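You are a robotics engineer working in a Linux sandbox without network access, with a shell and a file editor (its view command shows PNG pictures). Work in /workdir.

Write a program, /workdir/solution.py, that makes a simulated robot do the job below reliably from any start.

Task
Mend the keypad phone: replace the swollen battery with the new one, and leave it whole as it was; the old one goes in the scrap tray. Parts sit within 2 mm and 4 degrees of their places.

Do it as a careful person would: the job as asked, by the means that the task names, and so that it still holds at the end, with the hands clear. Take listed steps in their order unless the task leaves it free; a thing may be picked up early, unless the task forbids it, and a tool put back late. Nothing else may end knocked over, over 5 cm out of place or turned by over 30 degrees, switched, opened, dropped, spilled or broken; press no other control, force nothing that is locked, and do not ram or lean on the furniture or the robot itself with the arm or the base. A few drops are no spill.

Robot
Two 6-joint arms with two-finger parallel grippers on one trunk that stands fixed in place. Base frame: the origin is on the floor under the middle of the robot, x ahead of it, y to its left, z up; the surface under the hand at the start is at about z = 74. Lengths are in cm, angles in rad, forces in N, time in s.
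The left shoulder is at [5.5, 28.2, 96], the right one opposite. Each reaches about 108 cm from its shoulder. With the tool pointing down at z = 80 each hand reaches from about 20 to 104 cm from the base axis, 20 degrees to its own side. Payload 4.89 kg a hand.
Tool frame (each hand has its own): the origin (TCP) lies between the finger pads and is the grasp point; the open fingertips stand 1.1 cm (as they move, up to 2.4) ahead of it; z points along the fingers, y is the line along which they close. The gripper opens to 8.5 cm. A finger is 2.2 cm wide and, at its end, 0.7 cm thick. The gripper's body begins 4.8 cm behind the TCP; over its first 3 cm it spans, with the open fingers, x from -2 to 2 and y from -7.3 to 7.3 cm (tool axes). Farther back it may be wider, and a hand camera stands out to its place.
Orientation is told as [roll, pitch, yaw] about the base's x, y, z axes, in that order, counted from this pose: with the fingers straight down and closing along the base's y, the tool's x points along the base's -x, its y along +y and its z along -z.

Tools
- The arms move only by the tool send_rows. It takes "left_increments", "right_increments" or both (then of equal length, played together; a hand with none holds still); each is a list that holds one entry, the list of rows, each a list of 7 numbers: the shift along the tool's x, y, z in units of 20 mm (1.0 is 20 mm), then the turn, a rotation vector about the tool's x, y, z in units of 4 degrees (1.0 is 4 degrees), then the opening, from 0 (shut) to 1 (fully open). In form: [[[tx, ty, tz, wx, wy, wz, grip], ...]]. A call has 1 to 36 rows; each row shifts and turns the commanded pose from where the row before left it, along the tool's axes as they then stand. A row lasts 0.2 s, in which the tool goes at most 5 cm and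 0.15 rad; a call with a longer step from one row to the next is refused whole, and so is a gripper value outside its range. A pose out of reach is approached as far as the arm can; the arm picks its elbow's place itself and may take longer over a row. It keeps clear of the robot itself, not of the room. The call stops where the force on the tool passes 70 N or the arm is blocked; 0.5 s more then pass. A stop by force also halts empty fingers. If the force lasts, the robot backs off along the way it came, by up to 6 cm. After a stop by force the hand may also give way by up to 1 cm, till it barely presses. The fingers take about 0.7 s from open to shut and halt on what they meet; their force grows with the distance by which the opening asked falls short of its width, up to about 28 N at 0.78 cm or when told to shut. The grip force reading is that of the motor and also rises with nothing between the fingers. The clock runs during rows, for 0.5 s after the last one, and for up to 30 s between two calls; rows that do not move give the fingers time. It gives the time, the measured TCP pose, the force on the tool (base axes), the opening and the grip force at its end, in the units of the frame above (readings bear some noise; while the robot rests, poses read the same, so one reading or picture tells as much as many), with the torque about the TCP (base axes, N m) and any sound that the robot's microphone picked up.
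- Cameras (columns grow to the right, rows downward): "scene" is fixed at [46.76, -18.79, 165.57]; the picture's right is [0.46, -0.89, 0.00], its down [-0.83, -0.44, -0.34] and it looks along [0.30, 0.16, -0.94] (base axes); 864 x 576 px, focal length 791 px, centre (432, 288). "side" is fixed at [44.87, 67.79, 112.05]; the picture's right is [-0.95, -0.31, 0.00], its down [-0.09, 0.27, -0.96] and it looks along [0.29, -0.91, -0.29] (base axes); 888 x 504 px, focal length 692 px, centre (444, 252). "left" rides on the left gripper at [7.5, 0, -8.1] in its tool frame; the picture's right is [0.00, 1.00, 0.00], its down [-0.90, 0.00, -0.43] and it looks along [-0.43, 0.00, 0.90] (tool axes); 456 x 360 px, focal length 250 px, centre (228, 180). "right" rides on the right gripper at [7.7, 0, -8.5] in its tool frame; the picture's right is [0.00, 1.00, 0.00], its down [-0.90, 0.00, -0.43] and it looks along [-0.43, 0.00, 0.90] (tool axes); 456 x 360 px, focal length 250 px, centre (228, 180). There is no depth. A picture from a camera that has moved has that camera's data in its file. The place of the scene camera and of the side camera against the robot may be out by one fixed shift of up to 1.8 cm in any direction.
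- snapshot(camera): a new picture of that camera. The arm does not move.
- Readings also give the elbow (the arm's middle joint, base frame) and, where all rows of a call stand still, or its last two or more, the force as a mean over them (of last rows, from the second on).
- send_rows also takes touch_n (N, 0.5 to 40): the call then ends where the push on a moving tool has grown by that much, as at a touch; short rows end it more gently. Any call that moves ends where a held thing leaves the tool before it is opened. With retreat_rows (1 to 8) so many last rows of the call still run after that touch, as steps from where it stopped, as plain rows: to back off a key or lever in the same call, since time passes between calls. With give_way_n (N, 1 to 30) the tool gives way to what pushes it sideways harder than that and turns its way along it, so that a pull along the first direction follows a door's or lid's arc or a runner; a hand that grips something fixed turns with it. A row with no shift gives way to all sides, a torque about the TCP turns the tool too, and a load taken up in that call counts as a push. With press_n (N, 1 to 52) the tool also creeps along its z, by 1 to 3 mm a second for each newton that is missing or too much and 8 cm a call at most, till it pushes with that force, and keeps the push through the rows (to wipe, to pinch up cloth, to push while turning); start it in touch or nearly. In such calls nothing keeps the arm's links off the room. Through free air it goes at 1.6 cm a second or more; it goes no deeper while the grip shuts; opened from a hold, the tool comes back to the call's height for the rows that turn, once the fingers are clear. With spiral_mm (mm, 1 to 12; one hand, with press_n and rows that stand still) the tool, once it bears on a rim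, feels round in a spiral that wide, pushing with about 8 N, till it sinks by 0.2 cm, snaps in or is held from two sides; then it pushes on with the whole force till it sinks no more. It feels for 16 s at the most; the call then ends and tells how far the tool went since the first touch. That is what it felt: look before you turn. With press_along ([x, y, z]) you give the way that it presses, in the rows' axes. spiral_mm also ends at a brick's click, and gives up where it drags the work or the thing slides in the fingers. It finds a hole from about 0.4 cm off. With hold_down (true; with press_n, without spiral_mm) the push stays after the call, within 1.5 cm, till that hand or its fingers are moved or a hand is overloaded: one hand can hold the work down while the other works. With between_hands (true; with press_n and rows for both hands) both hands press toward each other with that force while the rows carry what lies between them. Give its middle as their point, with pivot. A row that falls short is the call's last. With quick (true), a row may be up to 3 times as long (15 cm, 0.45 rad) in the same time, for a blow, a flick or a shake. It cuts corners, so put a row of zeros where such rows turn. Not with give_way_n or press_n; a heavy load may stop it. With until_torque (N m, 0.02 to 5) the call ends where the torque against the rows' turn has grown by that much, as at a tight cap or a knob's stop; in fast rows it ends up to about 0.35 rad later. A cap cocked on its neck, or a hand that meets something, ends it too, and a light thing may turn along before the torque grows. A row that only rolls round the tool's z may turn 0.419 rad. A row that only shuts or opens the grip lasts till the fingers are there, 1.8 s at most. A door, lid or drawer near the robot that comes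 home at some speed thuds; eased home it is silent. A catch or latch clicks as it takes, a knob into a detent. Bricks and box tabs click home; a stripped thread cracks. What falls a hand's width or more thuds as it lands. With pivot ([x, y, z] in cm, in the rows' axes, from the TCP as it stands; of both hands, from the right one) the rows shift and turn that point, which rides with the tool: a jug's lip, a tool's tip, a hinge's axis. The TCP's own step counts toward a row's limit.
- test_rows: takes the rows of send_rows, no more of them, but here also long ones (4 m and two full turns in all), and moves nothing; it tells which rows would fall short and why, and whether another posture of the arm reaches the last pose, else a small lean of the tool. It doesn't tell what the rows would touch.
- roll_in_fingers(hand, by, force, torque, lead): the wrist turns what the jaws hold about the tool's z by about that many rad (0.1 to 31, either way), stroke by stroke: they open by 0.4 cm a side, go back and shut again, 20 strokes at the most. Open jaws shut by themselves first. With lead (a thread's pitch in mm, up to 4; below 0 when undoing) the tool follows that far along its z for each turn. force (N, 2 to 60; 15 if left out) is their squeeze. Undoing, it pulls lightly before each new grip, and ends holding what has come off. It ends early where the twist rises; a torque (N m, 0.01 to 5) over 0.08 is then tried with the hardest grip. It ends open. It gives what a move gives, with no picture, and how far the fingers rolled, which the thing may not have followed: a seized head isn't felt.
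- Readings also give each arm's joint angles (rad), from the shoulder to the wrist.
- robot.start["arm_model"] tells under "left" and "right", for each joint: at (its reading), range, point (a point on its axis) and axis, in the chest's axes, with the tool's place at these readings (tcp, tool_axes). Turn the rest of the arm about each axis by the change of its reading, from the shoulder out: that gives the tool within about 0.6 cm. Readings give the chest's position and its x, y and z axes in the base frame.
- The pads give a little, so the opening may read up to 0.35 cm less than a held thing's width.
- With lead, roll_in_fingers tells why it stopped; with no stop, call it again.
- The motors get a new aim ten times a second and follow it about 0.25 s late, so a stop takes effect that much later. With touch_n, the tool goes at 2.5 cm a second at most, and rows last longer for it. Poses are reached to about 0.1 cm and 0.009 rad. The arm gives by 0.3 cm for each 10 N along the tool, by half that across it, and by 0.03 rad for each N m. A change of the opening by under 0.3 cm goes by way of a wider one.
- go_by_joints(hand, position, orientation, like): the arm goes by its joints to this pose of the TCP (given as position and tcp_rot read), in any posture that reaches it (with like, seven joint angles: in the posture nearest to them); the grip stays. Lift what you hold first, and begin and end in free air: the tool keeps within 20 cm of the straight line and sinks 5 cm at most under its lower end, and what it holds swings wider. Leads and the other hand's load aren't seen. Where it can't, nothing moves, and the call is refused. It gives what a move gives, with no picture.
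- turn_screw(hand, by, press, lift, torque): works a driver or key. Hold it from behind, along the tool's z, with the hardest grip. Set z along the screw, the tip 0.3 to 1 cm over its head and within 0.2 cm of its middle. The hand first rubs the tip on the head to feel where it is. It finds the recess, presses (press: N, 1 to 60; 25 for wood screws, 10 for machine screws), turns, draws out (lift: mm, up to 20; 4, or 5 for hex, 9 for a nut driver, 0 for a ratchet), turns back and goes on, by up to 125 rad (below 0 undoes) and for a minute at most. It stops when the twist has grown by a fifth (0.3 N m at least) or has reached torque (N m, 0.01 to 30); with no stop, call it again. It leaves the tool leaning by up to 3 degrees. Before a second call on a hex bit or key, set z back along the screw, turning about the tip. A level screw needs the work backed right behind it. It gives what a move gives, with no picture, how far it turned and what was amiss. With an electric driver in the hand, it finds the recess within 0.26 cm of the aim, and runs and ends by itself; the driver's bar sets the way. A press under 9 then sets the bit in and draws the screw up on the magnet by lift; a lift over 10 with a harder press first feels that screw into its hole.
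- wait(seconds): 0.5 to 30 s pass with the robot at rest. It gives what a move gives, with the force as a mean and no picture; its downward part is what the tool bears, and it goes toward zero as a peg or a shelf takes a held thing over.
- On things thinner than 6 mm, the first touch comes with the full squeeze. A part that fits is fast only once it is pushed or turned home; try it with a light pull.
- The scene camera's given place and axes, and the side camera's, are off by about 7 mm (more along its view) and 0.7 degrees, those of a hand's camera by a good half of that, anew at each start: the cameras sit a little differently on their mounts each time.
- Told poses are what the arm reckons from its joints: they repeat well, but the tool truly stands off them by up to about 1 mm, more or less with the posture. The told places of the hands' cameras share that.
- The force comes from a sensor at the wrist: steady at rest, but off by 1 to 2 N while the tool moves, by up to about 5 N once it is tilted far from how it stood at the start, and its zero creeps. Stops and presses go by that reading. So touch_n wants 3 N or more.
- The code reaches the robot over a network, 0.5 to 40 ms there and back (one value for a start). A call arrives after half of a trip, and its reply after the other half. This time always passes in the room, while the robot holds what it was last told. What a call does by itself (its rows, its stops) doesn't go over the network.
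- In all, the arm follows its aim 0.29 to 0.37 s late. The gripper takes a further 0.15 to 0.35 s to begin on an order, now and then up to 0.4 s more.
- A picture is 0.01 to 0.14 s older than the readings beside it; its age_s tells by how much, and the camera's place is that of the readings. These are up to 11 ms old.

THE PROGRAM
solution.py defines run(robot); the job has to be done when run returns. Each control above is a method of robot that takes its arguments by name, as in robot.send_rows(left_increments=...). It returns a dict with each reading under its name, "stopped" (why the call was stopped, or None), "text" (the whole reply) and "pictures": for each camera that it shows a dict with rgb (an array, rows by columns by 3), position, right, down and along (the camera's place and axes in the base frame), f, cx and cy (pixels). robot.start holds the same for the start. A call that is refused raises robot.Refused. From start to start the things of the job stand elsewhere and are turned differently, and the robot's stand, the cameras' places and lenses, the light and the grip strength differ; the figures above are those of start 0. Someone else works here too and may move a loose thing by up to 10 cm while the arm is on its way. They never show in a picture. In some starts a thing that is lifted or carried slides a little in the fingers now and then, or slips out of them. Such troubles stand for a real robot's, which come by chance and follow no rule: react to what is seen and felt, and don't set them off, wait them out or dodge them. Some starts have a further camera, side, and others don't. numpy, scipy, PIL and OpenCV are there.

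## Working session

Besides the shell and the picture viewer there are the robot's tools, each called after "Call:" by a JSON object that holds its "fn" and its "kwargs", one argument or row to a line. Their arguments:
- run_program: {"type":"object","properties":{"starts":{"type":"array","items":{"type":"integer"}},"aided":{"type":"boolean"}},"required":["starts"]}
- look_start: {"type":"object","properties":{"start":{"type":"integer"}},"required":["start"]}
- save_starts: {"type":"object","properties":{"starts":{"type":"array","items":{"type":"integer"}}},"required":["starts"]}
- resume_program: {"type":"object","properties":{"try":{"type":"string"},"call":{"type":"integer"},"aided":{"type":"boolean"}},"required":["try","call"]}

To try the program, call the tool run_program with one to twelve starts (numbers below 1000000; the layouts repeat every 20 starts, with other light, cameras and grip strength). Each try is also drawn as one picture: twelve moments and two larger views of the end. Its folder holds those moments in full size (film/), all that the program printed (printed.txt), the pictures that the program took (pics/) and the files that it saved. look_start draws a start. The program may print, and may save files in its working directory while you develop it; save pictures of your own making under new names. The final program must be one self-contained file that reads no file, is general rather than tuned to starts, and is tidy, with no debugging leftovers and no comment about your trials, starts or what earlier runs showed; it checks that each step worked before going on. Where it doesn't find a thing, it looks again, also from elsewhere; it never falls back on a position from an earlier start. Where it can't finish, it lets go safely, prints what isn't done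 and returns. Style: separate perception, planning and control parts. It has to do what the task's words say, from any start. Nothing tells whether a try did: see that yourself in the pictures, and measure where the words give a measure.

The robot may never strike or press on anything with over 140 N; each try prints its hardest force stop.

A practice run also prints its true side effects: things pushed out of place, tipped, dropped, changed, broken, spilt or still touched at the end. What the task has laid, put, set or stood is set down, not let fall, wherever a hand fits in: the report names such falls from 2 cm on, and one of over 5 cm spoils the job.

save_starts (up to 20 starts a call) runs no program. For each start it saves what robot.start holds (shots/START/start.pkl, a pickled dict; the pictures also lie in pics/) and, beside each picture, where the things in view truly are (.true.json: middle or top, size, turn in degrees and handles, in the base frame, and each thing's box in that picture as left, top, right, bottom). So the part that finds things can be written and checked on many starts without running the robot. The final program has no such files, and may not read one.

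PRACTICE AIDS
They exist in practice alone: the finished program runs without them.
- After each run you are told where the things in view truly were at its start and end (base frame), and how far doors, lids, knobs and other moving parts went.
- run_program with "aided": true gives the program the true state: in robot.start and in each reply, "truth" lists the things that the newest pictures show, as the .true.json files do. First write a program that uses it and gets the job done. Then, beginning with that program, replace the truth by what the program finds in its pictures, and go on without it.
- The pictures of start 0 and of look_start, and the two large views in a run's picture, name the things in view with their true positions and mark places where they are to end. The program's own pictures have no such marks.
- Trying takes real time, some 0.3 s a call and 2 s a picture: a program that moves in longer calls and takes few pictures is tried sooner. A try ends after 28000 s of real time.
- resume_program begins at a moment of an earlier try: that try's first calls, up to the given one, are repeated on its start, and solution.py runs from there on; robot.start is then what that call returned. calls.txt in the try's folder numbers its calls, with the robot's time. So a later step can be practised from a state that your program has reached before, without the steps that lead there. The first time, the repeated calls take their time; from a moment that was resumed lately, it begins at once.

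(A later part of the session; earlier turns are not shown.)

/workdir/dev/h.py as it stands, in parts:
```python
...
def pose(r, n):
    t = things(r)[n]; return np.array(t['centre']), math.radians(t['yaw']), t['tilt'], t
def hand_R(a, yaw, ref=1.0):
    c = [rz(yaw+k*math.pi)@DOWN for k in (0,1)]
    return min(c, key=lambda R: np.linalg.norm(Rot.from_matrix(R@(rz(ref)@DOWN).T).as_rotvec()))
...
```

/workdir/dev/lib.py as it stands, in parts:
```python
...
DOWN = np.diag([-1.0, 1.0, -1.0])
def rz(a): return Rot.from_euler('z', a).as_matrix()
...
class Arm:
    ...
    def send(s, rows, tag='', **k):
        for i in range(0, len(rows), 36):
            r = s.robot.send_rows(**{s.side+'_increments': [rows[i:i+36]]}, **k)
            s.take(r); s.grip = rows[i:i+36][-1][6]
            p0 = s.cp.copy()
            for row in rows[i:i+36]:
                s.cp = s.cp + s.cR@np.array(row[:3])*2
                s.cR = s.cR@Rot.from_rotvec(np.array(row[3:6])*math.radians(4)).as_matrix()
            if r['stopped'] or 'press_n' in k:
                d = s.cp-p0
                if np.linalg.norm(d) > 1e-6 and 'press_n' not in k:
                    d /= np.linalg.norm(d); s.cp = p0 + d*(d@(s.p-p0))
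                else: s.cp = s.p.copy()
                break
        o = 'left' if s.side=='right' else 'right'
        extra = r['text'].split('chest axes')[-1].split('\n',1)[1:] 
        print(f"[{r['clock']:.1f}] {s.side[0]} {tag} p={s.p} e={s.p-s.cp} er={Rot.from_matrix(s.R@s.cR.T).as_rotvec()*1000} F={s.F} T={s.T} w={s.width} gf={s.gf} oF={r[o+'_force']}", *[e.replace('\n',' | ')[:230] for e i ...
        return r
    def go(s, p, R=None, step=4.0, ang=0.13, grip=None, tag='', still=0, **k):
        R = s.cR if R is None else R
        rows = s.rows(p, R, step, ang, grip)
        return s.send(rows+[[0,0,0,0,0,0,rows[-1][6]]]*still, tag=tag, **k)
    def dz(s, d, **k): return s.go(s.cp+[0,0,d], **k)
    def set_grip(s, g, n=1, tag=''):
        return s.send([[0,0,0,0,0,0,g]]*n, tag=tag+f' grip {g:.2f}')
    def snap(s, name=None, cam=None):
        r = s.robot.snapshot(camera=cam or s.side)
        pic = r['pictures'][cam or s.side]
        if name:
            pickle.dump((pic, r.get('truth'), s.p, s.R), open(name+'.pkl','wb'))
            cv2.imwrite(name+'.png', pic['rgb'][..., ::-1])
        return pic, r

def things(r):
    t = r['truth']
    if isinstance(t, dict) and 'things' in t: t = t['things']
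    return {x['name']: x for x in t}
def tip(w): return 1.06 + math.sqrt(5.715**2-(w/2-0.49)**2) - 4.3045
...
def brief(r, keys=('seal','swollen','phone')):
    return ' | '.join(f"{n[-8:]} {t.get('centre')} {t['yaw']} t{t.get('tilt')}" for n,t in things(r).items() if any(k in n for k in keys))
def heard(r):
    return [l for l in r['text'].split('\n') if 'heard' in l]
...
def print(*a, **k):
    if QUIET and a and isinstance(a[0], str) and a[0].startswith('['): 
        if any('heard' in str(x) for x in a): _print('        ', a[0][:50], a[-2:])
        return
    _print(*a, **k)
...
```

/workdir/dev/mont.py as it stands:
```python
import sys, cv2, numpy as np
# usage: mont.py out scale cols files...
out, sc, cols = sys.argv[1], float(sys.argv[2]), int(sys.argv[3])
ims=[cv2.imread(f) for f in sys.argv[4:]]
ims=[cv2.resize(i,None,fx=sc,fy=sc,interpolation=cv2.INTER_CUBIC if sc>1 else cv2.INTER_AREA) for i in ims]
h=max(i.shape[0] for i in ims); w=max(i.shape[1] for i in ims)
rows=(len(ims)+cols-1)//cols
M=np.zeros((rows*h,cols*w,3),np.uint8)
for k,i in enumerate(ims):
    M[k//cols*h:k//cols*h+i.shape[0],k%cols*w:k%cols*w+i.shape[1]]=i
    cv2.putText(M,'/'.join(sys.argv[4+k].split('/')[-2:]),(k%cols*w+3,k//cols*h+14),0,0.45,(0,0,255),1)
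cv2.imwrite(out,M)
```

```bash
cd /workdir && sed -n 86,104p runs/029_start0/calls.txt; python3 - <<'EOF'
s=open('dev/lib.py').read()
s=s.replace("""                break
        o = 'left'""","""                break
            if not k and np.linalg.norm(s.p-s.cp) < 0.25 and np.linalg.norm(s.F) < 3: s.cp = s.cp+0.5*(s.p-s.cp)
        o = 'left'""")
open('dev/lib.py','w').write(s)
EOF
cat > dev/ex20.py <<'EOF'
ALL = ('seal','batter','cover','phone')
def P(a, n): return pose(a.r, n)
def run(robot):
    a = Arm(robot, 'right'); up = np.array([0,0,1.])
    a.r = a.snap('c0')[1]; T = things(a.r); print(brief(a.r, ALL))
    b, yb, _, _ = P(a, 'swollen battery')
    a.go([b[0], b[1], 80], grip=6.6/8.5); a.go([b[0], b[1], 75.12+tip(5.5)], step=2); a.set_grip(0); a.dz(2.5)
    a.snap('c1')
    a.go([77.5, -27, a.cp[2]], DOWN); a.dz(-2.5); a.dz(-1.2, step=0.2, touch_n=3, tag='tray'); a.set_grip(6.4/8.5); a.dz(6); a.r = a.snap('c2')[1]; print(brief(a.r, ALL))
    R = rz(math.radians(85))@DOWN
    a.go([75, 8.5, 84], R, grip=1); a.r = a.snap('c3')[1]; print(brief(a.r, ALL))
    n, yn, _, _ = P(a, 'new battery'); R = rz(yn+math.pi)@DOWN
    a.go([n[0], n[1], 80], R, grip=5/8.5); a.go([n[0], n[1], 75.3+0.25+tip(3.5)], step=2); a.set_grip(0); a.dz(2); a.snap('c4')
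    a.go([70, -9, 82]); a.r = a.snap('c5')[1]
    ph, yp, _, _ = P(a, 'keypad phone'); u = np.array([math.cos(yp), math.sin(yp), 0]); v = np.array([-u[1], u[0], 0]); bay = ph+1.4*u
    R = rz(yp+math.pi)@DOWN
    a.go([bay[0], bay[1], 79], R); print(brief(a.r, ALL), bay)
    for off in (0.5*u, 0.3*u, 0.3*v, 0.2*u, 0.2*v, 0.1*u, 0.1*v, 0*u):
        q = bay+off
        a.go([q[0], q[1], 78.2]); r = a.dz(-1.0, step=0.1, touch_n=4, tag=f'off {off}'); print('     ', brief(a.r, ALL), things(a.r)['new battery']['foot_top_z'])
        a.dz(0.8, tag='up'); print('     ', brief(a.r, ALL))
EOF
cat dev/lib.py dev/h.py dev/ex20.py > solution.py
```

```text
86 111.9 s send_rows
87 112.7 s send_rows
88 113.5 s send_rows
89 115.0 s send_rows
90 116.0 s send_rows
91 118.0 s send_rows
92 118.9 s send_rows
93 122.1 s send_rows
94 122.9 s send_rows
95 124.5 s send_rows
96 125.4 s send_rows
97 128.6 s send_rows
98 129.6 s send_rows
99 130.9 s send_rows
100 132.3 s send_rows
101 133.5 s send_rows
102 134.3 s send_rows
103 134.3 s snapshot
104 135.4 s send_rows
```

Call:
{"fn": "resume_program", "kwargs": {
  "try": "029_start0",
  "call": 103,
  "aided": true
}}

```text
start 0: the program ran to its end; ended at 192 s after 46 calls; force stops 0; side effects: none; picture: runs/030_start0/film.png
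truly, at the start (base frame, cm): keypad phone middle [70.4, -7.8, 75.0], turned -107.0 degrees; new battery middle [75.0, 8.5, 75.6], turned -95.0 degrees; yellow back cover middle [70.0, -9.2, 75.5], turned -107.0 degrees; scrap top [77.5, -27.0, 74.4], turned -90.0 degrees; winding rod middle [80.6, 26.9, 79.2], turned -90.0 degrees; chuck body middle [67.5, 27.0, 75.4], turned -90.0 degrees; ball bearing middle [61.2, 27.0, 75.5], turned -90.0 degrees; tool housing middle [80.5, 20.0, 79.0], turned -90.0 degrees; collet middle [67.5, 20.0, 75.1], turned -90.0 degrees; knurled chuck nut middle [74.0, 23.5, 75.3], turned -90.0 degrees; nose piece middle [61.2, 20.0, 75.6], turned -90.0 degrees; grey parts board middle [71.0, 23.5, 75.4], turned -90.0 degrees; battery board middle [75.0, 8.5, 74.6], turned -95.0 degrees; scrap tray middle [77.5, -27.0, 75.2], turned -90.0 degrees; gearbox middle [80.5, 50.0, 76.6], turned -90.0 degrees; leaflet middle [98.4, 38.5, 87.3], turned -90.0 degrees
truly, at the end (base frame, cm): keypad phone middle [70.2, -7.8, 75.0], turned -107.0 degrees; new battery middle [75.0, 8.5, 75.6], turned -95.0 degrees; battery seal middle [55.4, -13.9, 75.5], turned 163.0 degrees; yellow back cover middle [56.1, -12.0, 74.5], turned -107.0 degrees; swollen battery middle [77.6, -26.9, 74.7], turned 90.0 degrees; scrap top [77.5, -27.0, 74.4], turned -90.0 degrees; tool housing middle [80.5, 20.0, 79.0], turned -90.0 degrees; scrap tray middle [77.5, -27.0, 75.2], turned -90.0 degrees; battery board middle [75.0, 8.5, 74.6], turned -95.0 degrees; collet middle [67.5, 20.0, 75.1], turned -90.0 degrees; knurled chuck nut middle [74.0, 23.5, 75.3], turned -90.0 degrees; winding rod middle [80.6, 26.9, 79.2], turned -90.0 degrees; nose piece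 middle [61.2, 20.0, 75.6], turned -90.0 degrees; grey parts board middle [71.0, 23.5, 75.4], turned -90.0 degrees; chuck body middle [67.5, 27.0, 75.4], turned -90.0 degrees; ball bearing middle [61.2, 27.0, 75.5], turned -90.0 degrees
r=[ -2.54  -1.24 -70.09] F=[ 0.2 -0.8  0.4] T=[0.11 0.02 0.01] w=0.0 gf=22.2 oF=[2.2, 1.3, -0.8] 
      ad phone [70.2, -7.8, 75.0] -107.0 t0 |  battery [75.0, 8.5, 75.6] -95.0 t0 | ery seal [55.4, -13.9, 75.5] 163.0 t0 | ck cover [56.1, -12.0, 74.5] -107.0 t0 | ry board [75.0, 8.5, 74.6] -95.0 t0 [75.3, 75.9]
[183.3] r up p=[ 68.61 -10.57  83.53] e=[-1.15 -1.34  5.53] er=[ -2.54  -1.24 -70.09] F=[ 0.1 -0.3 -0.1] T=[ 0.03  0.01 -0.01] w=0.0 gf=22.1 oF=[2.2, 1.0, -0.8] 
      ad phone [70.2, -7.8, 75.0] -107.0 t0 |  battery [75.0, 8.5, 75.6] -95.0 t0 | ery seal [55.4, -13.9, 75.5] 163.0 t0 | ck cover [56.1, -12.0, 74.5] -107.0 t0 | ry board [75.0, 8.5, 74.6] -95.0 t0
[184.2] r  p=[ 68.71 -10.5   83.73] e=[-1.18 -1.33  5.53] er=[ -2.54  -1.24 -70.09] F=[ 0.3 -0.6 -0.7] T=[ 0.09  0.04 -0.01] w=0.0 gf=22.2 oF=[2.3, 1.3, -0.5] 
[186.8] r off [ 0.1  -0.03  0.  ] p=[ 68.7  -10.51  82.7 ] e=[-1.19 -1.34  5.5 ] er=[ -2.54  -1.24 -70.09] F=[-0.3 -0.2 -0.1] T=[ 0.01 -0.04  0.  ] w=0.0 gf=23.0 oF=[2.5, 1.0, -0.7] 
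      ad phone [70.2, -7.8, 75.0] -107.0 t0 |  battery [75.0, 8.5, 75.6] -95.0 t0 | ery seal [55.4, -13.9, 75.5] 163.0 t0 | ck cover [56.1, -12.0, 74.5] -107.0 t0 | ry board [75.0, 8.5, 74.6] -95.0 t0 [75.3, 75.9]
[187.6] r up p=[ 68.68 -10.5   83.54] e=[-1.21 -1.33  5.54] er=[ -2.87  -2.19 -70.09] F=[ 0.  -0.6 -0.5] T=[0.08 0.   0.  ] w=0.0 gf=22.7 oF=[2.0, 1.4, -0.3] 
      ad phone [70.2, -7.8, 75.0] -107.0 t0 |  battery [75.0, 8.5, 75.6] -95.0 t0 | ery seal [55.4, -13.9, 75.5] 163.0 t0 | ck cover [56.1, -12.0, 74.5] -107.0 t0 | ry board [75.0, 8.5, 74.6] -95.0 t0
[188.4] r  p=[ 68.65 -10.41  83.73] e=[-1.14 -1.27  5.53] er=[ -2.87  -2.19 -70.09] F=[-0.1 -0.2 -0.5] T=[ 0.04 -0.03 -0.01] w=0.0 gf=22.5 oF=[2.3, 1.3, -0.7] 
[191.1] r off [-0. -0.  0.] p=[ 68.64 -10.43  82.75] e=[-1.15 -1.29  5.55] er=[ -2.54  -1.24 -70.09] F=[ 0.5 -0.1 -0.1] T=[0.   0.07 0.01] w=0.0 gf=22.7 oF=[2.3, 1.2, -0.9] 
      ad phone [70.2, -7.8, 75.0] -107.0 t0 |  battery [75.0, 8.5, 75.6] -95.0 t0 | ery seal [55.4, -13.9, 75.5] 163.0 t0 | ck cover [56.1, -12.0, 74.5] -107.0 t0 | ry board [75.0, 8.5, 74.6] -95.0 t0 [75.3, 75.9]
[191.9] r up p=[ 68.63 -10.44  83.58] e=[-1.16 -1.3   5.58] er=[ -2.87  -2.19 -70.09] F=[ 0.1 -0.4 -0.3] T=[0.03 0.01 0.  ] w=0.0 gf=22.7 oF=[2.3, 1.1, -0.7] 
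      ad phone [70.2, -7.8, 75.0] -107.0 t0 |  battery [75.0, 8.5, 75.6] -95.0 t0 | ery seal [55.4, -13.9, 75.5] 163.0 t0 | ck cover [56.1, -12.0, 74.5] -107.0 t0 | ry board [75.0, 8.5, 74.6] -95.0 t0
```

```bash
cd /workdir && cut -c1-420 runs/030_start0/printed.txt | head -24
```

```text
ad phone [70.2, -7.8, 75.0] -107.0 t0 |  battery [75.0, 8.5, 75.6] -95.0 t0 | ery seal [55.4, -13.9, 75.5] 163.0 t0 | ck cover [56.1, -12.0, 74.5] -107.0 t0 |  battery [56.6, -9.9, 75.4] 163.0 t0 | ry board [75.0, 8.5, 74.6] -95.0 t0
[135.4] r  p=[56.58 -9.9  79.97] e=[-0.01 -0.   -0.02] er=[-1.62  1.55 -0.  ] F=[-0.3 -0.7  0. ] T=[ 0.09 -0.04 -0.01] w=6.59 gf=0.0 oF=[2.3, 1.7, -1.5] 
[136.4] r  p=[56.62 -9.88 77.14] e=[0.01 0.01 0.01] er=[ 0.3   0.96 -0.  ] F=[ 0.  -0.9  0.2] T=[0.12 0.01 0.01] w=6.59 gf=0.1 oF=[2.0, 1.5, -1.4] 
[138.3] r  grip 0.00 p=[56.62 -9.89 77.13] e=[ 0.01  0.   -0.  ] er=[ 0.3   0.96 -0.  ] F=[-0.29 -0.76  0.35] T=[ 0.11 -0.05  0.01] w=5.62 gf=27.7 oF=[1.9, 1.3, -1.3] 
[139.1] r  p=[56.64 -9.92 79.64] e=[ 0.01 -0.01  0.  ] er=[ 0.3   0.96 -0.  ] F=[-0.5 -0.4 -0.7] T=[ 0.04 -0.07 -0.01] w=5.62 gf=28.0 oF=[1.8, 1.5, -1.3] 
[141.9] r  p=[ 77.53 -26.96  79.68] e=[0.02 0.02 0.02] er=[ 2.01 -7.    2.01] F=[-0.4 -0.7 -0.3] T=[ 0.08 -0.04 -0.01] w=5.62 gf=27.3 oF=[2.2, 1.1, -1.1] 
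[142.8] r  p=[ 77.52 -26.91  77.16] e=[0.   0.04 0.  ] er=[ 0.01 -5.    3.  ] F=[ 0.2 -0.4 -0.2] T=[0.04 0.02 0.  ] w=5.62 gf=27.0 oF=[2.2, 1.1, -1.6] 
[144.5] r tray p=[ 77.57 -26.92  76.5 ] e=[0.05 0.02 0.  ] er=[ 2. -3.  3.] F=[ 0.  -0.8  0.7] T=[0.11 0.   0.  ] w=5.62 gf=26.9 oF=[1.7, 0.8, -1.5] stopped in row 6 (right hand): the force on the tool changed by as much as was asked; the commanded pose now lies on the row's line, as far along as the tool got 
[146.0] r  grip 0.75 p=[ 77.57 -26.92  76.5 ] e=[0.03 0.01 0.  ] er=[ 2. -3.  3.] F=[-0.27 -0.27  0.22] T=[ 0.03 -0.02  0.  ] w=6.41 gf=0.2 oF=[1.6, 0.9, -1.6] 
[147.0] r  p=[ 77.52 -26.93  82.49] e=[-0.01  0.   -0.01] er=[ 2.01 -5.    3.  ] F=[-0.2  0.  -0.1] T=[-0.02 -0.03 -0.01] w=6.41 gf=0.0 oF=[1.4, 1.1, -1.5] 
ad phone [70.2, -7.8, 75.0] -107.0 t0 |  battery [75.0, 8.5, 75.6] -95.0 t0 | ery seal [55.4, -13.9, 75.5] 163.0 t0 | ck cover [56.1, -12.0, 74.5] -107.0 t0 |  battery [77.6, -26.9, 74.7] 90.0 t0 | ry board [75.0, 8.5, 74.6] -95.0 t0
[150.0] r  p=[75.01  6.78 83.97] e=[ 0.01 -1.72 -0.03] er=[ -2.23  -1.74 -73.53] F=[-0.3 -0.5  0.1] T=[ 0.06 -0.06 -0.02] w=8.5 gf=0.1 oF=[2.1, 0.9, -1.5] 
ad phone [70.2, -7.8, 75.0] -107.0 t0 |  battery [75.0, 8.5, 75.6] -95.0 t0 | ery seal [55.4, -13.9, 75.5] 163.0 t0 | ck cover [56.1, -12.0, 74.5] -107.0 t0 | ry board [75.0, 8.5, 74.6] -95.0 t0
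[151.5] r  p=[75.02  6.76 83.49] e=[ 0.02 -1.74  3.49] er=[ -2.23  -1.74 -73.53] F=[-0.4 -0.5  0. ] T=[ 0.07 -0.05  0.  ] w=5.0 gf=0.0 oF=[1.8, 1.3, -1.2] 
[152.3] r  p=[75.02  6.76 83.49] e=[ 0.02 -1.74  5.61] er=[ -2.23  -1.74 -73.53] F=[-0.7 -0.7  0. ] T=[ 0.09 -0.09 -0.01] w=5.0 gf=0.2 oF=[1.7, 1.1, -1.2] 
[154.0] r  grip 0.00 p=[75.02  6.76 83.49] e=[ 0.02 -1.74  5.61] er=[ -2.23  -1.74 -73.53] F=[-0.3  -0.46  0.08] T=[ 0.07 -0.02  0.  ] w=0.0 gf=22.6 oF=[2.1, 1.1, -0.9] 
[154.8] r  p=[75.01  6.7  85.05] e=[ 0.01 -1.8   5.17] er=[-14.14  -0.25 -74.51] F=[ 0.2 -1.7 -9.5] T=[-0.32 -0.04 -0.03] w=0.0 gf=22.3 oF=[1.2, 2.9, 8.0] 
[156.6] r  p=[ 68.83 -10.34  87.55] e=[-1.17 -1.34  5.55] er=[ -0.49  -3.97 -73.53] F=[-0.1 -0.6  0. ] T=[ 0.08 -0.01  0.  ] w=0.0 gf=22.6 oF=[2.2, 1.0, -0.7] 
[157.6] r  p=[ 68.59 -10.43  84.54] e=[-1.2  -1.29  5.54] er=[ -2.54  -1.24 -70.09] F=[-0.6 -0.6  0.2] T=[ 0.08 -0.07  0.  ] w=0.0 gf=22.4 oF=[1.8, 1.1, -0.7] 
ad phone [70.2, -7.8, 75.0] -107.0 t0 |  battery [75.0, 8.5, 75.6] -95.0 t0 | ery seal [55.4, -13.9, 75.5] 163.0 t0 | ck cover [56.1, -12.0, 74.5] -107.0 t0 | ry board [75.0, 8.5, 74.6] -95.0 t0 [69.79 -9.14 75.  ]
[158.5] r  p=[ 68.39 -10.89  83.81] e=[-1.25 -1.27  5.61] er=[ -2.54  -1.24 -70.09] F=[-0.1 -0.3  0.4] T=[0.02 0.   0.02] w=0.0 gf=22.9 oF=[2.3, 1.3, -0.3] 
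[161.1] r off [-0.15 -0.48  0.  ] p=[ 68.42 -10.9   82.77] e=[-1.22 -1.28  5.57] er=[ -2.54  -1.24 -70.09] F=[-0.1 -0.2  0.3] T=[ 0.01 -0.02  0.01] w=0.0 gf=22.2 oF=[2.0, 1.4, -0.7] 
      ad phone [70.2, -7.8, 75.0] -107.0 t0 |  battery [75.0, 8.5, 75.6] -95.0 t0 | ery seal [55.4, -13.9, 75.5] 163.0 t0 | ck cover [56.1, -12.0, 74.5] -107.0 t0 | ry board [75.0, 8.5, 74.6] -95.0 t0 [75.3, 75.9]
[161.9] r up p=[ 68.39 -10.9   83.59] e=[-1.25 -1.28  5.59] er=[ -2.54  -1.24 -70.09] F=[ 0.1 -0.2 -0.3] T=[0.02 0.02 0.  ] w=0.0 gf=22.7 oF=[2.4, 1.2, -0.7] 
```

```bash
cd /workdir && grep -n "snapshot" runs/030_start0/calls.txt | tail -6; python3 - <<'EOF'
s=open('dev/ex20.py').read()
a=s.index("    a.r = a.snap('c0')"); b=s.index("    R = rz(math.radians(85))")
s=s[:a]+"    l = Arm(robot, 'left'); l.go([55, 35, 100], DOWN)\n"+s[b:]
open('dev/ex20.py','w').write(s)
EOF
cat dev/lib.py dev/h.py dev/ex20.py > solution.py
```

```text
104:104 134.4 s snapshot
109:109 139.1 s snapshot
115:115 147.0 s snapshot
117:117 150.1 s snapshot
122:122 154.8 s snapshot
124:124 156.6 s snapshot
```

Call:
{"fn": "resume_program", "kwargs": {
  "try": "030_start0",
  "call": 115,
  "aided": true
}}

```text
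start 0: the program ran to its end; ended at 192 s after 35 calls; force stops 0; side effects: kp battery is still touched; picture: runs/031_start0/film.png
truly, at the start (base frame, cm): keypad phone middle [70.4, -7.8, 75.0], turned -107.0 degrees; new battery middle [75.0, 8.5, 75.6], turned -95.0 degrees; yellow back cover middle [70.0, -9.2, 75.5], turned -107.0 degrees; scrap top [77.5, -27.0, 74.4], turned -90.0 degrees; winding rod middle [80.6, 26.9, 79.2], turned -90.0 degrees; chuck body middle [67.5, 27.0, 75.4], turned -90.0 degrees; ball bearing middle [61.2, 27.0, 75.5], turned -90.0 degrees; tool housing middle [80.5, 20.0, 79.0], turned -90.0 degrees; collet middle [67.5, 20.0, 75.1], turned -90.0 degrees; knurled chuck nut middle [74.0, 23.5, 75.3], turned -90.0 degrees; nose piece middle [61.2, 20.0, 75.6], turned -90.0 degrees; grey parts board middle [71.0, 23.5, 75.4], turned -90.0 degrees; battery board middle [75.0, 8.5, 74.6], turned -95.0 degrees; scrap tray middle [77.5, -27.0, 75.2], turned -90.0 degrees; gearbox middle [80.5, 50.0, 76.6], turned -90.0 degrees; leaflet middle [98.4, 38.5, 87.3], turned -90.0 degrees
truly, at the end (base frame, cm): keypad phone middle [70.2, -7.8, 75.0], turned -107.0 degrees; new battery middle [69.8, -9.1, 76.1], turned -107.0 degrees; battery seal middle [55.4, -13.9, 75.5], turned 163.0 degrees; yellow back cover middle [56.1, -12.0, 74.5], turned -107.0 degrees; swollen battery middle [77.6, -26.9, 74.7], turned 90.0 degrees; scrap top [77.5, -27.0, 74.4], turned -90.0 degrees; battery board middle [75.0, 8.5, 74.6], turned -95.0 degrees; scrap tray middle [77.5, -27.0, 75.2], turned -90.0 degrees; ball bearing middle [61.2, 27.0, 75.5], turned -90.0 degrees; chuck body middle [67.5, 27.0, 75.4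], turned -90.0 degrees; nose piece middle [61.2, 20.0, 75.6], turned -90.0 degrees; collet middle [67.5, 20.0, 75.1], turned -90.0 degrees; tool housing middle [80.5, 20.0, 79.0], turned -90.0 degrees; leaflet middle [100.4, -19.2, 87.3], turned -104.0 degrees; grey parts board middle [71.0, 23.5, 75.4], turned -90.0 degrees; knurled chuck nut middle [74.0, 23.5, 75.3], turned -90.0 degrees
  ad phone [70.2, -7.8, 75.0] -107.0 t0 |  battery [69.8, -9.2, 76.3] -107.0 t0 | ery seal [55.4, -13.9, 75.5] 163.0 t0 | ck cover [56.1, -12.0, 74.5] -107.0 t0 |  battery [77.6, -26.9, 74.7] 90.0 t0 | ry board [75.0, 8.5, 74.6] -95.0 t0
[185.1] r  p=[69.82 -9.15 78.23] e=[-0.03  0.01  0.02] er=[-5.16  3.66  3.9 ] F=[ 0.1 -0.5 -0.2] T=[0.06 0.02 0.01] w=3.6 gf=28.0 oF=[0.5, 0.4, 0.0] 
[187.1] r off [ 0.1  -0.03  0.  ] p=[69.82 -9.15 77.62] e=[-0.03  0.01  0.  ] er=[-4.2   3.37  1.9 ] F=[ 0.1 -0.5 -0.1] T=[0.07 0.03 0.  ] w=3.6 gf=27.8 oF=[0.5, 0.1, -0.1] stopped in row 8 (right hand): the force on the tool changed by as much as was asked; the commanded pose now lies on the row's line, as far along as the tool got 
      ad phone [70.2, -7.8, 75.0] -107.0 t0 |  battery [69.9, -9.1, 75.4] -107.0 t0 | ery seal [55.4, -13.9, 75.5] 163.0 t0 | ck cover [56.1, -12.0, 74.5] -107.0 t0 |  battery [77.6, -26.9, 74.7] 90.0 t0 | ry board [75.0, 8.5, 74.6] -95.0 t0 [75.1, 75.7]
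[188.0] r up p=[69.88 -9.09 78.46] e=[0.01 0.03 0.02] er=[-4.2   3.37  1.9 ] F=[-0.1 -0.6 -0.6] T=[ 0.05  0.   -0.01] w=3.6 gf=27.3 oF=[0.5, 0.1, 0.5] 
      ad phone [70.2, -7.8, 75.0] -107.0 t0 |  battery [69.9, -9.1, 76.2] -107.0 t0 | ery seal [55.4, -13.9, 75.5] 163.0 t0 | ck cover [56.1, -12.0, 74.5] -107.0 t0 |  battery [77.6, -26.9, 74.7] 90.0 t0 | ry board [75.0, 8.5, 74.6] -95.0 t0
[188.8] r  p=[69.75 -9.18 78.15] e=[-0.02 -0.02 -0.03] er=[-4.2   3.37  2.9 ] F=[ 0.2 -0.5 -0.3] T=[0.05 0.02 0.01] w=3.6 gf=27.6 oF=[0.9, 0.2, 0.3] 
[191.3] r off [-0. -0.  0.] p=[69.77 -9.16 77.55] e=[-0. -0.  0.] er=[-2.29  2.79  1.91] F=[ 0.5 -0.6  0.9] T=[0.09 0.06 0.01] w=3.6 gf=27.4 oF=[0.5, 0.3, -0.1] stopped in row 10 (right hand): the force on the tool changed by as much as was asked; the commanded pose now lies on the row's line, as far along as the tool got 
      ad phone [70.2, -7.8, 75.0] -107.0 t0 |  battery [69.8, -9.1, 75.3] -107.0 t0 | ery seal [55.4, -13.9, 75.5] 163.0 t0 | ck cover [56.1, -12.0, 74.5] -107.0 t0 |  battery [77.6, -26.9, 74.7] 90.0 t0 | ry board [75.0, 8.5, 74.6] -95.0 t0 [75.0, 75.6]
[192.1] r up p=[69.76 -9.17 78.32] e=[-0.01 -0.01 -0.02] er=[-4.2   3.37  3.9 ] F=[ 0.2 -0.4 -0.8] T=[ 0.04  0.01 -0.01] w=3.6 gf=27.5 oF=[0.3, 0.2, 0.0] 
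      ad phone [70.2, -7.8, 75.0] -107.0 t0 |  battery [69.8, -9.1, 76.1] -107.0 t0 | ery seal [55.4, -13.9, 75.5] 163.0 t0 | ck cover [56.1, -12.0, 74.5] -107.0 t0 |  battery [77.6, -26.9, 74.7] 90.0 t0 | ry board [75.0, 8.5, 74.6] -95.0 t0
```

```bash
cd /workdir && cut -c1-330 runs/031_start0/printed.txt | sed 's/er=\[[^]]*\]//; s/oF=\[[^]]*\]//; s/| ery seal.*t0 \[/[/; s/stopped in row/STOP/; s/(right hand): the force.*got//'
```

```text
[150.7] l  p=[ 54.95  35.03 100.02] e=[-0.03  0.02  0.01]  F=[ 0.2  0.4 -0.1] T=[-0.06  0.04  0.  ] w=1.33 gf=0.2  
[153.8] r  p=[75.    8.52 83.87] e=[-0.    0.01 -0.06]  F=[ 0.1 -0.6  0. ] T=[0.07 0.   0.  ] w=8.5 gf=0.0  
ad phone [70.2, -7.8, 75.0] -107.0 t0 |  battery [75.0, 8.5, 75.6] -95.0 t0 | ery seal [55.4, -13.9, 75.5] 163.0 t0 | ck cover [56.1, -12.0, 74.5] -107.0 t0 |  battery [77.6, -26.9, 74.7] 90.0 t0 | ry board [75.0, 8.5, 74.6] -95.0 t0
[155.2] r  p=[75.01  8.53 79.95] e=[ 0.01  0.01 -0.02]  F=[-0.4 -0.1  0.2] T=[ 0.01 -0.04  0.01] w=5.0 gf=0.1  
[156.3] r  p=[75.07  8.42 77.83] e=[ 0.03 -0.04 -0.02]  F=[-0.2 -0.7  0.1] T=[ 0.07 -0.04  0.  ] w=5.0 gf=0.1  
[158.3] r  grip 0.00 p=[75.05  8.44 77.83] e=[ 0.01 -0.01 -0.01]  F=[-0.14 -0.64 -0.01] T=[ 0.08 -0.05  0.  ] w=3.6 gf=27.8  
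[159.2] r  p=[75.01  8.44 79.85] e=[-0.02 -0.01  0.  ]  F=[-0.3 -0.3 -0.3] T=[ 0.04 -0.04  0.  ] w=3.6 gf=27.6  
[160.8] r  p=[69.99 -8.92 82.09] e=[-0.    0.04  0.04]  F=[ 0.2  0.2 -0.6] T=[-0.05  0.04 -0.01] w=3.6 gf=27.3  
[161.8] r  p=[69.82 -9.11 79.04] e=[0.01 0.01 0.02]  F=[-0.2  0.   0.1] T=[ 0.   -0.02  0.  ] w=3.6 gf=27.7  
ad phone [70.2, -7.8, 75.0] -107.0 t0 |  battery [69.9, -9.1, 76.8] -107.0 t0 [69.79 -9.14 75.  ]
[162.7] r  p=[69.59 -9.56 78.28] e=[-0.03  0.03  0.04]  F=[0.1 0.1 0.2] T=[-0.02  0.    0.01] w=3.6 gf=27.8  
[164.9] r off [-0.15 -0.48  0.  ] p=[69.62 -9.59 77.74] e=[ 0. -0.  0.]  F=[ 0.1 -0.3  1.1] T=[0.02 0.01 0.01] w=3.6 gf=27.3  STOP 9  
      ad phone [70.2, -7.8, 75.0] -107.0 t0 |  battery [69.6, -9.5, 75.5] -107.0 t0 [75.2, 75.8]
[165.7] r up p=[69.58 -9.61 78.51] e=[-0.02 -0.01 -0.02]  F=[ 0.  -0.2 -0.5] T=[ 0.03  0.01 -0.01] w=3.6 gf=27.7  
      ad phone [70.2, -7.8, 75.0] -107.0 t0 |  battery [69.6, -9.5, 76.3] -107.0 t0 | ery seal [55.4, -13.9, 75.5] 163.0 t0 | ck cover [56.1, -12.0, 74.5] -107.0 t0 |  battery [77.6, -26.9, 74.7] 90.0 t0 | ry board [75.0, 8.5, 74.6] -95.0 t0
[166.6] r  p=[69.71 -9.4  78.21] e=[0.   0.01 0.  ]  F=[-0.6 -0.4  0.2] T=[ 0.04 -0.08  0.  ] w=3.6 gf=27.3  
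[168.7] r off [-0.09 -0.29  0.  ] p=[69.74 -9.4  77.75] e=[0.03 0.01 0.  ]  F=[ 0.3 -0.4  0.5] T=[0.04 0.03 0.02] w=3.6 gf=27.5  STOP 8 (right hand): the force on the tool changed by as much as was asked; the commanded pose now lies on the row's line, as far along as the tool go
      ad phone [70.2, -7.8, 75.0] -107.0 t0 |  battery [69.8, -9.4, 75.5] -107.0 t0 [75.2, 75.8]
[169.5] r up p=[69.71 -9.4  78.52] e=[ 0.    0.01 -0.02]  F=[ 0.  -0.3 -0.9] T=[ 0.04  0.   -0.01] w=3.6 gf=27.9  
      ad phone [70.2, -7.8, 75.0] -107.0 t0 |  battery [69.8, -9.4, 76.3] -107.0 t0 | ery seal [55.4, -13.9, 75.5] 163.0 t0 | ck cover [56.1, -12.0, 74.5] -107.0 t0 |  battery [77.6, -26.9, 74.7] 90.0 t0 | ry board [75.0, 8.5, 74.6] -95.0 t0
[170.4] r  p=[70.02 -9.25 78.18] e=[-0.03 -0.01 -0.01]  F=[-0.2 -0.6 -0.3] T=[ 0.07 -0.03  0.  ] w=3.6 gf=27.5  
[172.3] r off [ 0.29 -0.09  0.  ] p=[70.1  -9.24 77.74] e=[ 0.05 -0.    0.  ]  F=[ 0.2 -0.4  0.7] T=[0.07 0.01 0.02] w=3.6 gf=28.0  STOP 7 (right hand): the force on the tool changed by as much as was asked; the commanded pose now lies on the row's line, as far along as the tool
      ad phone [70.2, -7.8, 75.0] -107.0 t0 |  battery [70.1, -9.2, 75.5] -107.0 t0 [75.2, 75.8]
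[173.2] r up p=[70.11 -9.26 78.56] e=[ 0.03 -0.01  0.01]  F=[-0.2 -0.4 -0.6] T=[ 0.05 -0.02 -0.01] w=3.6 gf=27.6  
      ad phone [70.2, -7.8, 75.0] -107.0 t0 |  battery [70.1, -9.2, 76.3] -107.0 t0 | ery seal [55.4, -13.9, 75.5] 163.0 t0 | ck cover [56.1, -12.0, 74.5] -107.0 t0 |  battery [77.6, -26.9, 74.7] 90.0 t0 | ry board [75.0, 8.5, 74.6] -95.0 t0
[174.0] r  p=[69.75 -9.33 78.18] e=[ 0.01  0.   -0.01]  F=[ 0.1 -0.6 -0.3] T=[0.08 0.02 0.01] w=3.6 gf=27.4  
[176.1] r off [-0.06 -0.19  0.  ] p=[69.76 -9.32 77.73] e=[0.02 0.01 0.  ]  F=[ 0.2 -0.4  1. ] T=[0.05 0.01 0.01] w=3.6 gf=26.9  STOP 8 
      ad phone [70.2, -7.8, 75.0] -107.0 t0 |  battery [69.8, -9.3, 75.5] -107.0 t0 [75.2, 75.8]
[176.9] r up p=[69.73 -9.32 78.54] e=[-0.01  0.01  0.01]  F=[ 0.1 -0.4 -0.5] T=[ 0.05  0.01 -0.01] w=3.6 gf=27.4  
      ad phone [70.2, -7.8, 75.0] -107.0 t0 |  battery [69.8, -9.3, 76.3] -107.0 t0 | ery seal [55.4, -13.9, 75.5] 163.0 t0 | ck cover [56.1, -12.0, 74.5] -107.0 t0 |  battery [77.6, -26.9, 74.7] 90.0 t0 | ry board [75.0, 8.5, 74.6] -95.0 t0
[177.8] r  p=[69.96 -9.21 78.21] e=[-0.01 -0.01  0.  ]  F=[ 0.  -0.5  0.1] T=[ 0.05 -0.01  0.  ] w=3.6 gf=28.5  
[179.9] r off [ 0.19 -0.06  0.  ] p=[69.92 -9.22 77.74] e=[-0.05 -0.02  0.  ]  F=[ 0.2 -0.3  0.2] T=[0.06 0.   0.01] w=3.6 gf=27.7  STOP 8 (right hand): the force on the tool changed by as much as was asked; the commanded pose now lies on the row's line, as far along as the tool 
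      ad phone [70.2, -7.8, 75.0] -107.0 t0 |  battery [70.0, -9.2, 75.5] -107.0 t0 [75.2, 75.8]
[180.7] r up p=[69.97 -9.18 78.52] e=[-0.    0.01 -0.01]  F=[ 0.2 -0.3 -1. ] T=[0.03 0.04 0.  ] w=3.6 gf=26.9  
      ad phone [70.2, -7.8, 75.0] -107.0 t0 |  battery [70.0, -9.1, 76.3] -107.0 t0 | ery seal [55.4, -13.9, 75.5] 163.0 t0 | ck cover [56.1, -12.0, 74.5] -107.0 t0 |  battery [77.6, -26.9, 74.7] 90.0 t0 | ry board [75.0, 8.5, 74.6] -95.0 t0
[181.6] r  p=[69.79 -9.3  78.22] e=[ 0.01 -0.03  0.01]  F=[ 0.4 -0.1  0. ] T=[0.01 0.07 0.01] w=3.6 gf=28.1  
[183.4] r off [-0.03 -0.1   0.  ] p=[69.79 -9.28 77.75] e=[ 0.01 -0.01  0.  ]  F=[ 0.2 -0.9  0.8] T=[0.11 0.   0.01] w=3.6 gf=28.3  STOP 7 (right hand): the force on the tool changed by as much as was asked; the commanded pose now lies on the row's line, as far along as the tool 
      ad phone [70.2, -7.8, 75.0] -107.0 t0 |  battery [69.8, -9.2, 75.5] -107.0 t0 [75.2, 75.8]
[184.3] r up p=[69.79 -9.31 78.55] e=[ 0.01 -0.02  0.  ]  F=[ 0.3 -0.4 -0.7] T=[ 0.03  0.03 -0.01] w=3.6 gf=27.6  
      ad phone [70.2, -7.8, 75.0] -107.0 t0 |  battery [69.8, -9.2, 76.3] -107.0 t0 | ery seal [55.4, -13.9, 75.5] 163.0 t0 | ck cover [56.1, -12.0, 74.5] -107.0 t0 |  battery [77.6, -26.9, 74.7] 90.0 t0 | ry board [75.0, 8.5, 74.6] -95.0 t0
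[185.1] r  p=[69.82 -9.15 78.23] e=[-0.03  0.01  0.02]  F=[ 0.1 -0.5 -0.2] T=[0.06 0.02 0.01] w=3.6 gf=28.0  
[187.1] r off [ 0.1  -0.03  0.  ] p=[69.82 -9.15 77.62] e=[-0.03  0.01  0.  ]  F=[ 0.1 -0.5 -0.1] T=[0.07 0.03 0.  ] w=3.6 gf=27.8  STOP 8 (right hand): the force on the tool changed by as much as was asked; the commanded pose now lies on the row's line, as far along as the tool
      ad phone [70.2, -7.8, 75.0] -107.0 t0 |  battery [69.9, -9.1, 75.4] -107.0 t0 [75.1, 75.7]
[188.0] r up p=[69.88 -9.09 78.46] e=[0.01 0.03 0.02]  F=[-0.1 -0.6 -0.6] T=[ 0.05  0.   -0.01] w=3.6 gf=27.3  
      ad phone [70.2, -7.8, 75.0] -107.0 t0 |  battery [69.9, -9.1, 76.2] -107.0 t0 | ery seal [55.4, -13.9, 75.5] 163.0 t0 | ck cover [56.1, -12.0, 74.5] -107.0 t0 |  battery [77.6, -26.9, 74.7] 90.0 t0 | ry board [75.0, 8.5, 74.6] -95.0 t0
[188.8] r  p=[69.75 -9.18 78.15] e=[-0.02 -0.02 -0.03]  F=[ 0.2 -0.5 -0.3] T=[0.05 0.02 0.01] w=3.6 gf=27.6  
[191.3] r off [-0. -0.  0.] p=[69.77 -9.16 77.55] e=[-0. -0.  0.]  F=[ 0.5 -0.6  0.9] T=[0.09 0.06 0.01] w=3.6 gf=27.4  STOP 10  
      ad phone [70.2, -7.8, 75.0] -107.0 t0 |  battery [69.8, -9.1, 75.3] -107.0 t0 [75.0, 75.6]
[192.1] r up p=[69.76 -9.17 78.32] e=[-0.01 -0.01 -0.02]  F=[ 0.2 -0.4 -0.8] T=[ 0.04  0.01 -0.01] w=3.6 gf=27.5  
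      ad phone [70.2, -7.8, 75.0] -107.0 t0 |  battery [69.8, -9.1, 76.1] -107.0 t0 | ery seal [55.4, -13.9, 75.5] 163.0 t0 | ck cover [56.1, -12.0, 74.5] -107.0 t0 |  battery [77.6, -26.9, 74.7] 90.0 t0 | ry board [75.0, 8.5, 74.6] -95.0 t0
```

```bash
cd /workdir && tail -3 runs/031_start0/calls.txt; python3 - <<'EOF'
s=open('dev/lib.py').read()
s=s.replace("""print(f"[{r['clock']:.1f}] {s.side[0]} {tag} p={s.p} e={s.p-s.cp} er={Rot.from_matrix(s.R@s.cR.T).as_rotvec()*1000} F={s.F} T={s.T} w={s.width} gf={s.gf} oF={r[o+'_force']}", *[e.replace('\\n',' | ')[:230] for e in extra]""","""print(f"[{r['clock']:.1f}] {s.side[0]} {tag} p={s.p} F={s.F} w={s.width} gf={s.gf}", *[e.replace('\\n',' | ').replace('(right hand): the force on the tool changed by as much as was asked; the commanded pose now lies on the row','').replace("'s line, as far along as the tool got",'')[:230] for e in extra]""")
open('dev/lib.py','w').write(s)
EOF
cat > dev/ex21.py <<'EOF'
ALL = ('seal','new','cover','phone')
def P(a, n): return pose(a.r, n)
def z(a): return {n[-7:]: (t['centre'], t['foot_top_z'], t['yaw'], t['tilt']) for n, t in things(a.r).items() if any(k in n for k in ALL)}
def run(robot):
    a = Arm(robot, 'right'); up = np.array([0,0,1.]); a.grip = 0
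    a.set_grip(4.6/8.5); a.dz(6, grip=1); a.r = a.snap('d0')[1]; print(z(a))
    ph, yp, _, _ = P(a, 'keypad phone'); u = np.array([math.cos(yp), math.sin(yp), 0]); v = np.array([-u[1], u[0], 0]); bay = ph+1.4*u
    Rp = rz(yp+math.pi)@DOWN
    s = np.array([55.4, -13.9, 75.5]); R = rz(math.radians(-17))@DOWN
    a.go([s[0], s[1], 83], R); a.r = a.snap('d1')[1]
    s, ys, _, _ = P(a, 'battery seal'); R = hand_R(a, ys, -0.3)
    a.go([s[0], s[1], 80], R, grip=5.5/8.5); a.go([s[0], s[1], 75.1+2.4], step=2); a.set_grip(0); a.dz(2.5)
    a.go([bay[0], bay[1], 80], Rp); a.r = a.snap('d2')[1]; print(z(a))
    a.go([bay[0], bay[1], 78.7]); a.dz(-1, step=0.1, touch_n=3); a.dz(0.05); print(z(a))
    a.set_grip(1); print(z(a)); a.dz(5); a.r = a.snap('d3')[1]; print(z(a))
    # one finger on the seal
    q = bay+v*3.0
    a.go([q[0], q[1], 76.6+tip(5.3)], grip=5.3/8.5)
    for f in (3, 6, 10):
        a.dz(-1.2, step=0.1, touch_n=f); print('tip', a.p[2]-tip(a.width), z(a)); a.dz(0.6)
    a.dz(5); a.r = a.snap('d4')[1]
EOF
cat dev/lib.py dev/h.py dev/ex21.py > solution.py
```

```text
148 188.8 s send_rows
149 191.3 s send_rows
150 192.1 s send_rows
```

Call:
{"fn": "resume_program", "kwargs": {
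  "try": "031_start0",
  "call": 149,
  "aided": true
}}

```text
start 0: the program ran to its end; ended at 226 s after 26 calls; force stops 0; side effects: none; picture: runs/032_start0/film.png
truly, at the start (base frame, cm): keypad phone middle [70.4, -7.8, 75.0], turned -107.0 degrees; new battery middle [75.0, 8.5, 75.6], turned -95.0 degrees; yellow back cover middle [70.0, -9.2, 75.5], turned -107.0 degrees; scrap top [77.5, -27.0, 74.4], turned -90.0 degrees; winding rod middle [80.6, 26.9, 79.2], turned -90.0 degrees; chuck body middle [67.5, 27.0, 75.4], turned -90.0 degrees; ball bearing middle [61.2, 27.0, 75.5], turned -90.0 degrees; tool housing middle [80.5, 20.0, 79.0], turned -90.0 degrees; collet middle [67.5, 20.0, 75.1], turned -90.0 degrees; knurled chuck nut middle [74.0, 23.5, 75.3], turned -90.0 degrees; nose piece middle [61.2, 20.0, 75.6], turned -90.0 degrees; grey parts board middle [71.0, 23.5, 75.4], turned -90.0 degrees; battery board middle [75.0, 8.5, 74.6], turned -95.0 degrees; scrap tray middle [77.5, -27.0, 75.2], turned -90.0 degrees; gearbox middle [80.5, 50.0, 76.6], turned -90.0 degrees; leaflet middle [98.4, 38.5, 87.3], turned -90.0 degrees
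truly, at the end (base frame, cm): keypad phone middle [70.2, -7.8, 75.0], turned -107.0 degrees; new battery middle [69.8, -9.2, 75.3], turned -107.0 degrees; battery seal middle [69.8, -9.1, 75.4], turned -107.0 degrees; yellow back cover middle [56.1, -12.0, 74.5], turned -107.0 degrees; swollen battery middle [77.6, -26.9, 74.7], turned 90.0 degrees; scrap top [77.5, -27.0, 74.4], turned -90.0 degrees; scrap tray middle [77.5, -27.0, 75.2], turned -90.0 degrees; battery board middle [75.0, 8.5, 74.6], turned -95.0 degrees; ball bearing middle [61.2, 27.0, 75.5], turned -90.0 degrees; leaflet middle [100.4, -19.2, 87.3], turned -104.0 degrees; chuck body middle [67.5, 27.0, 75.4], turned -90.0 degrees; nose piece middle [61.2, 20.0, 75.6], turned -90.0 degrees; tool housing middle [80.5, 20.0, 79.0], turned -90.0 degrees; collet middle [67.5, 20.0, 75.1], turned -90.0 degrees; grey parts board middle [71.0, 23.5, 75.4], turned -90.0 degrees; knurled chuck nut middle [74.0, 23.5, 75.3], turned -90.0 degrees
1, -12.0, 74.5], [74.0, 75.0], -107.0, 0)}
[207.1] r  p=[69.89 -9.19 78.73] F=[ 0.  -0.1 -0.2] w=2.09 gf=27.8 
[209.1] r  p=[69.85 -9.19 78.25] F=[-0.2  0.2  0.9] w=2.09 gf=28.1 stopped in row 8  
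[209.9] r  p=[69.86 -9.19 78.25] F=[-0.2 -0.2  0.7] w=2.09 gf=27.4 
{'d phone': ([70.2, -7.8, 75.0], [74.0, 76.1], -107.0, 0), 'battery': ([69.8, -9.1, 75.3], [75.0, 75.6], -107.0, 0), 'ry seal': ([69.8, -9.2, 76.1], [75.6, 76.6], -107.0, 0), 'k cover': ([56.1, -12.0, 74.5], [74.0, 75.0], -107.0, 0)}
[211.8] r  grip 1.00 p=[69.86 -9.18 78.25] F=[-0.17 -0.12  0.25] w=8.53 gf=0.1 
{'d phone': ([70.2, -7.8, 75.0], [74.0, 76.1], -107.0, 0), 'battery': ([69.8, -9.1, 75.3], [75.0, 75.6], -107.0, 0), 'ry seal': ([69.8, -9.1, 75.6], [75.1, 76.0], -107.0, 0), 'k cover': ([56.1, -12.0, 74.5], [74.0, 75.0], -107.0, 0)}
[212.8] r  p=[69.81 -9.19 83.26] F=[-0.1 -0.8 -0.2] w=8.53 gf=0.1 
{'d phone': ([70.2, -7.8, 75.0], [74.0, 76.1], -107.0, 0), 'battery': ([69.8, -9.1, 75.3], [75.0, 75.6], -107.0, 0), 'ry seal': ([69.8, -9.1, 75.6], [75.1, 76.0], -107.0, 0), 'k cover': ([56.1, -12.0, 74.5], [74.0, 75.0], -107.0, 0)}
[213.8] r  p=[72.61 -9.99 78.58] F=[-0.1 -0.4  0.3] w=5.33 gf=0.0 
[216.5] r  p=[72.62 -9.98 77.93] F=[-0.2  0.   0.8] w=5.33 gf=0.1 heard: snap | stopped in row 11  
tip 75.8895591299429 {'d phone': ([70.2, -7.8, 75.0], [74.0, 76.1], -107.0, 0), 'battery': ([69.8, -9.1, 75.3], [75.0, 75.6], -107.0, 0), 'ry seal': ([69.8, -9.1, 75.4], [75.0, 75.9], -107.0, 0), 'k cover': ([56.1, -12.0, 74.5], [74.0, 75.0], -107.0, 0)}
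[217.3] r  p=[72.64 -9.97 78.51] F=[ 0.1 -0.1 -1.2] w=5.33 gf=0.2 
[220.1] r  p=[ 72.64 -10.01  77.93] F=[-0.4  0.   1.4] w=5.36 gf=0.6 stopped in row 12  
tip 75.89575725195857 {'d phone': ([70.2, -7.8, 75.0], [74.0, 76.1], -107.0, 0), 'battery': ([69.8, -9.2, 75.3], [75.0, 75.6], -107.0, 0), 'ry seal': ([69.8, -9.1, 75.4], [75.0, 75.9], -107.0, 0), 'k cover': ([56.1, -12.0, 74.5], [74.0, 75.0], -107.0, 0)}
[220.9] r  p=[ 72.62 -10.    78.5 ] F=[ 0.3 -0.5 -0.6] w=5.33 gf=0.0 
[224.2] r  p=[ 72.65 -10.    77.89] F=[-0.7 -0.2  1.9] w=5.36 gf=0.8 stopped in row 13  
tip 75.85575725195856 {'d phone': ([70.2, -7.8, 75.0], [74.0, 76.1], -107.0, 0), 'battery': ([69.8, -9.2, 75.3], [75.0, 75.6], -107.0, 0), 'ry seal': ([69.8, -9.1, 75.4], [75.0, 75.9], -107.0, 0), 'k cover': ([56.1, -12.0, 74.5], [74.0, 75.0], -107.0, 0)}
[225.1] r  p=[72.63 -9.99 78.43] F=[ 0.1 -0.2 -0.6] w=5.33 gf=0.2 
[226.1] r  p=[ 72.65 -10.01  83.44] F=[ 0.3 -0.6 -0.6] w=5.33 gf=0.0
```

```bash
cd /workdir && tail -1 runs/032_start0/calls.txt; cat > dev/ex22.py <<'EOF'
ALL = ('seal','new','cover','phone')
def P(a, n): return pose(a.r, n)
def z(a): return {n[-7:]: (t['centre'], t['foot_top_z'], t['yaw'], t['tilt']) for n, t in things(a.r).items() if any(k in n for k in ('cover','phone'))}
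def run(robot):
    a = Arm(robot, 'right'); up = np.array([0,0,1.])
    ph, yp, _, _ = P(a, 'keypad phone'); u = np.array([math.cos(yp), math.sin(yp), 0]); v = np.array([-u[1], u[0], 0]); bay = ph+1.4*u
    Rp = rz(yp+math.pi)@DOWN
    a.go([56.1, -12, 83], Rp, grip=1); a.r = a.snap('f0')[1]
    c, yc, _, _ = P(a, 'yellow back cover'); R = rz(yc+math.pi)@DOWN
    a.go([c[0], c[1], 80], R, grip=7/8.5); a.go([c[0], c[1], 74.3+tip(5.4)], step=2); a.set_grip(0); a.dz(3)
    a.go([bay[0], bay[1], 79.3], Rp); a.r = a.snap('f1')[1]; print(z(a))
    for off in (0.5*u, 0.35*u, 0.4*v, 0.25*v, 0.25*u, 0.15*v, 0.15*u, -0.15*u, 0*u):
        q = bay+off
        a.go([q[0], q[1], 78.7]); r = a.dz(-1.8, step=0.15, touch_n=3, tag=f'off {off@u:.2f} {off@v:.2f}'); print('     ', z(a))
        if heard(r): break
        if not off.any(): break
        a.dz(1.4); print('     ', z(a))
    for f in (5, 10, 15):
        r = a.dz(-0.8, step=0.1, touch_n=f); print('     ', z(a))
    a.set_grip(7/8.5); a.dz(6, grip=1); a.r = a.snap('f2')[1]; print(z(a))
EOF
cat dev/lib.py dev/h.py dev/ex22.py > solution.py; d=runs/032_start0; python3 dev/mont.py view/m.png 1.4 3 runs/030_start0/c0.png runs/031_start0/c3.png runs/031_start0/c4.png $d/d0.png $d/d2.png $d/d4.png
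```

```text
175 226.1 s snapshot
```

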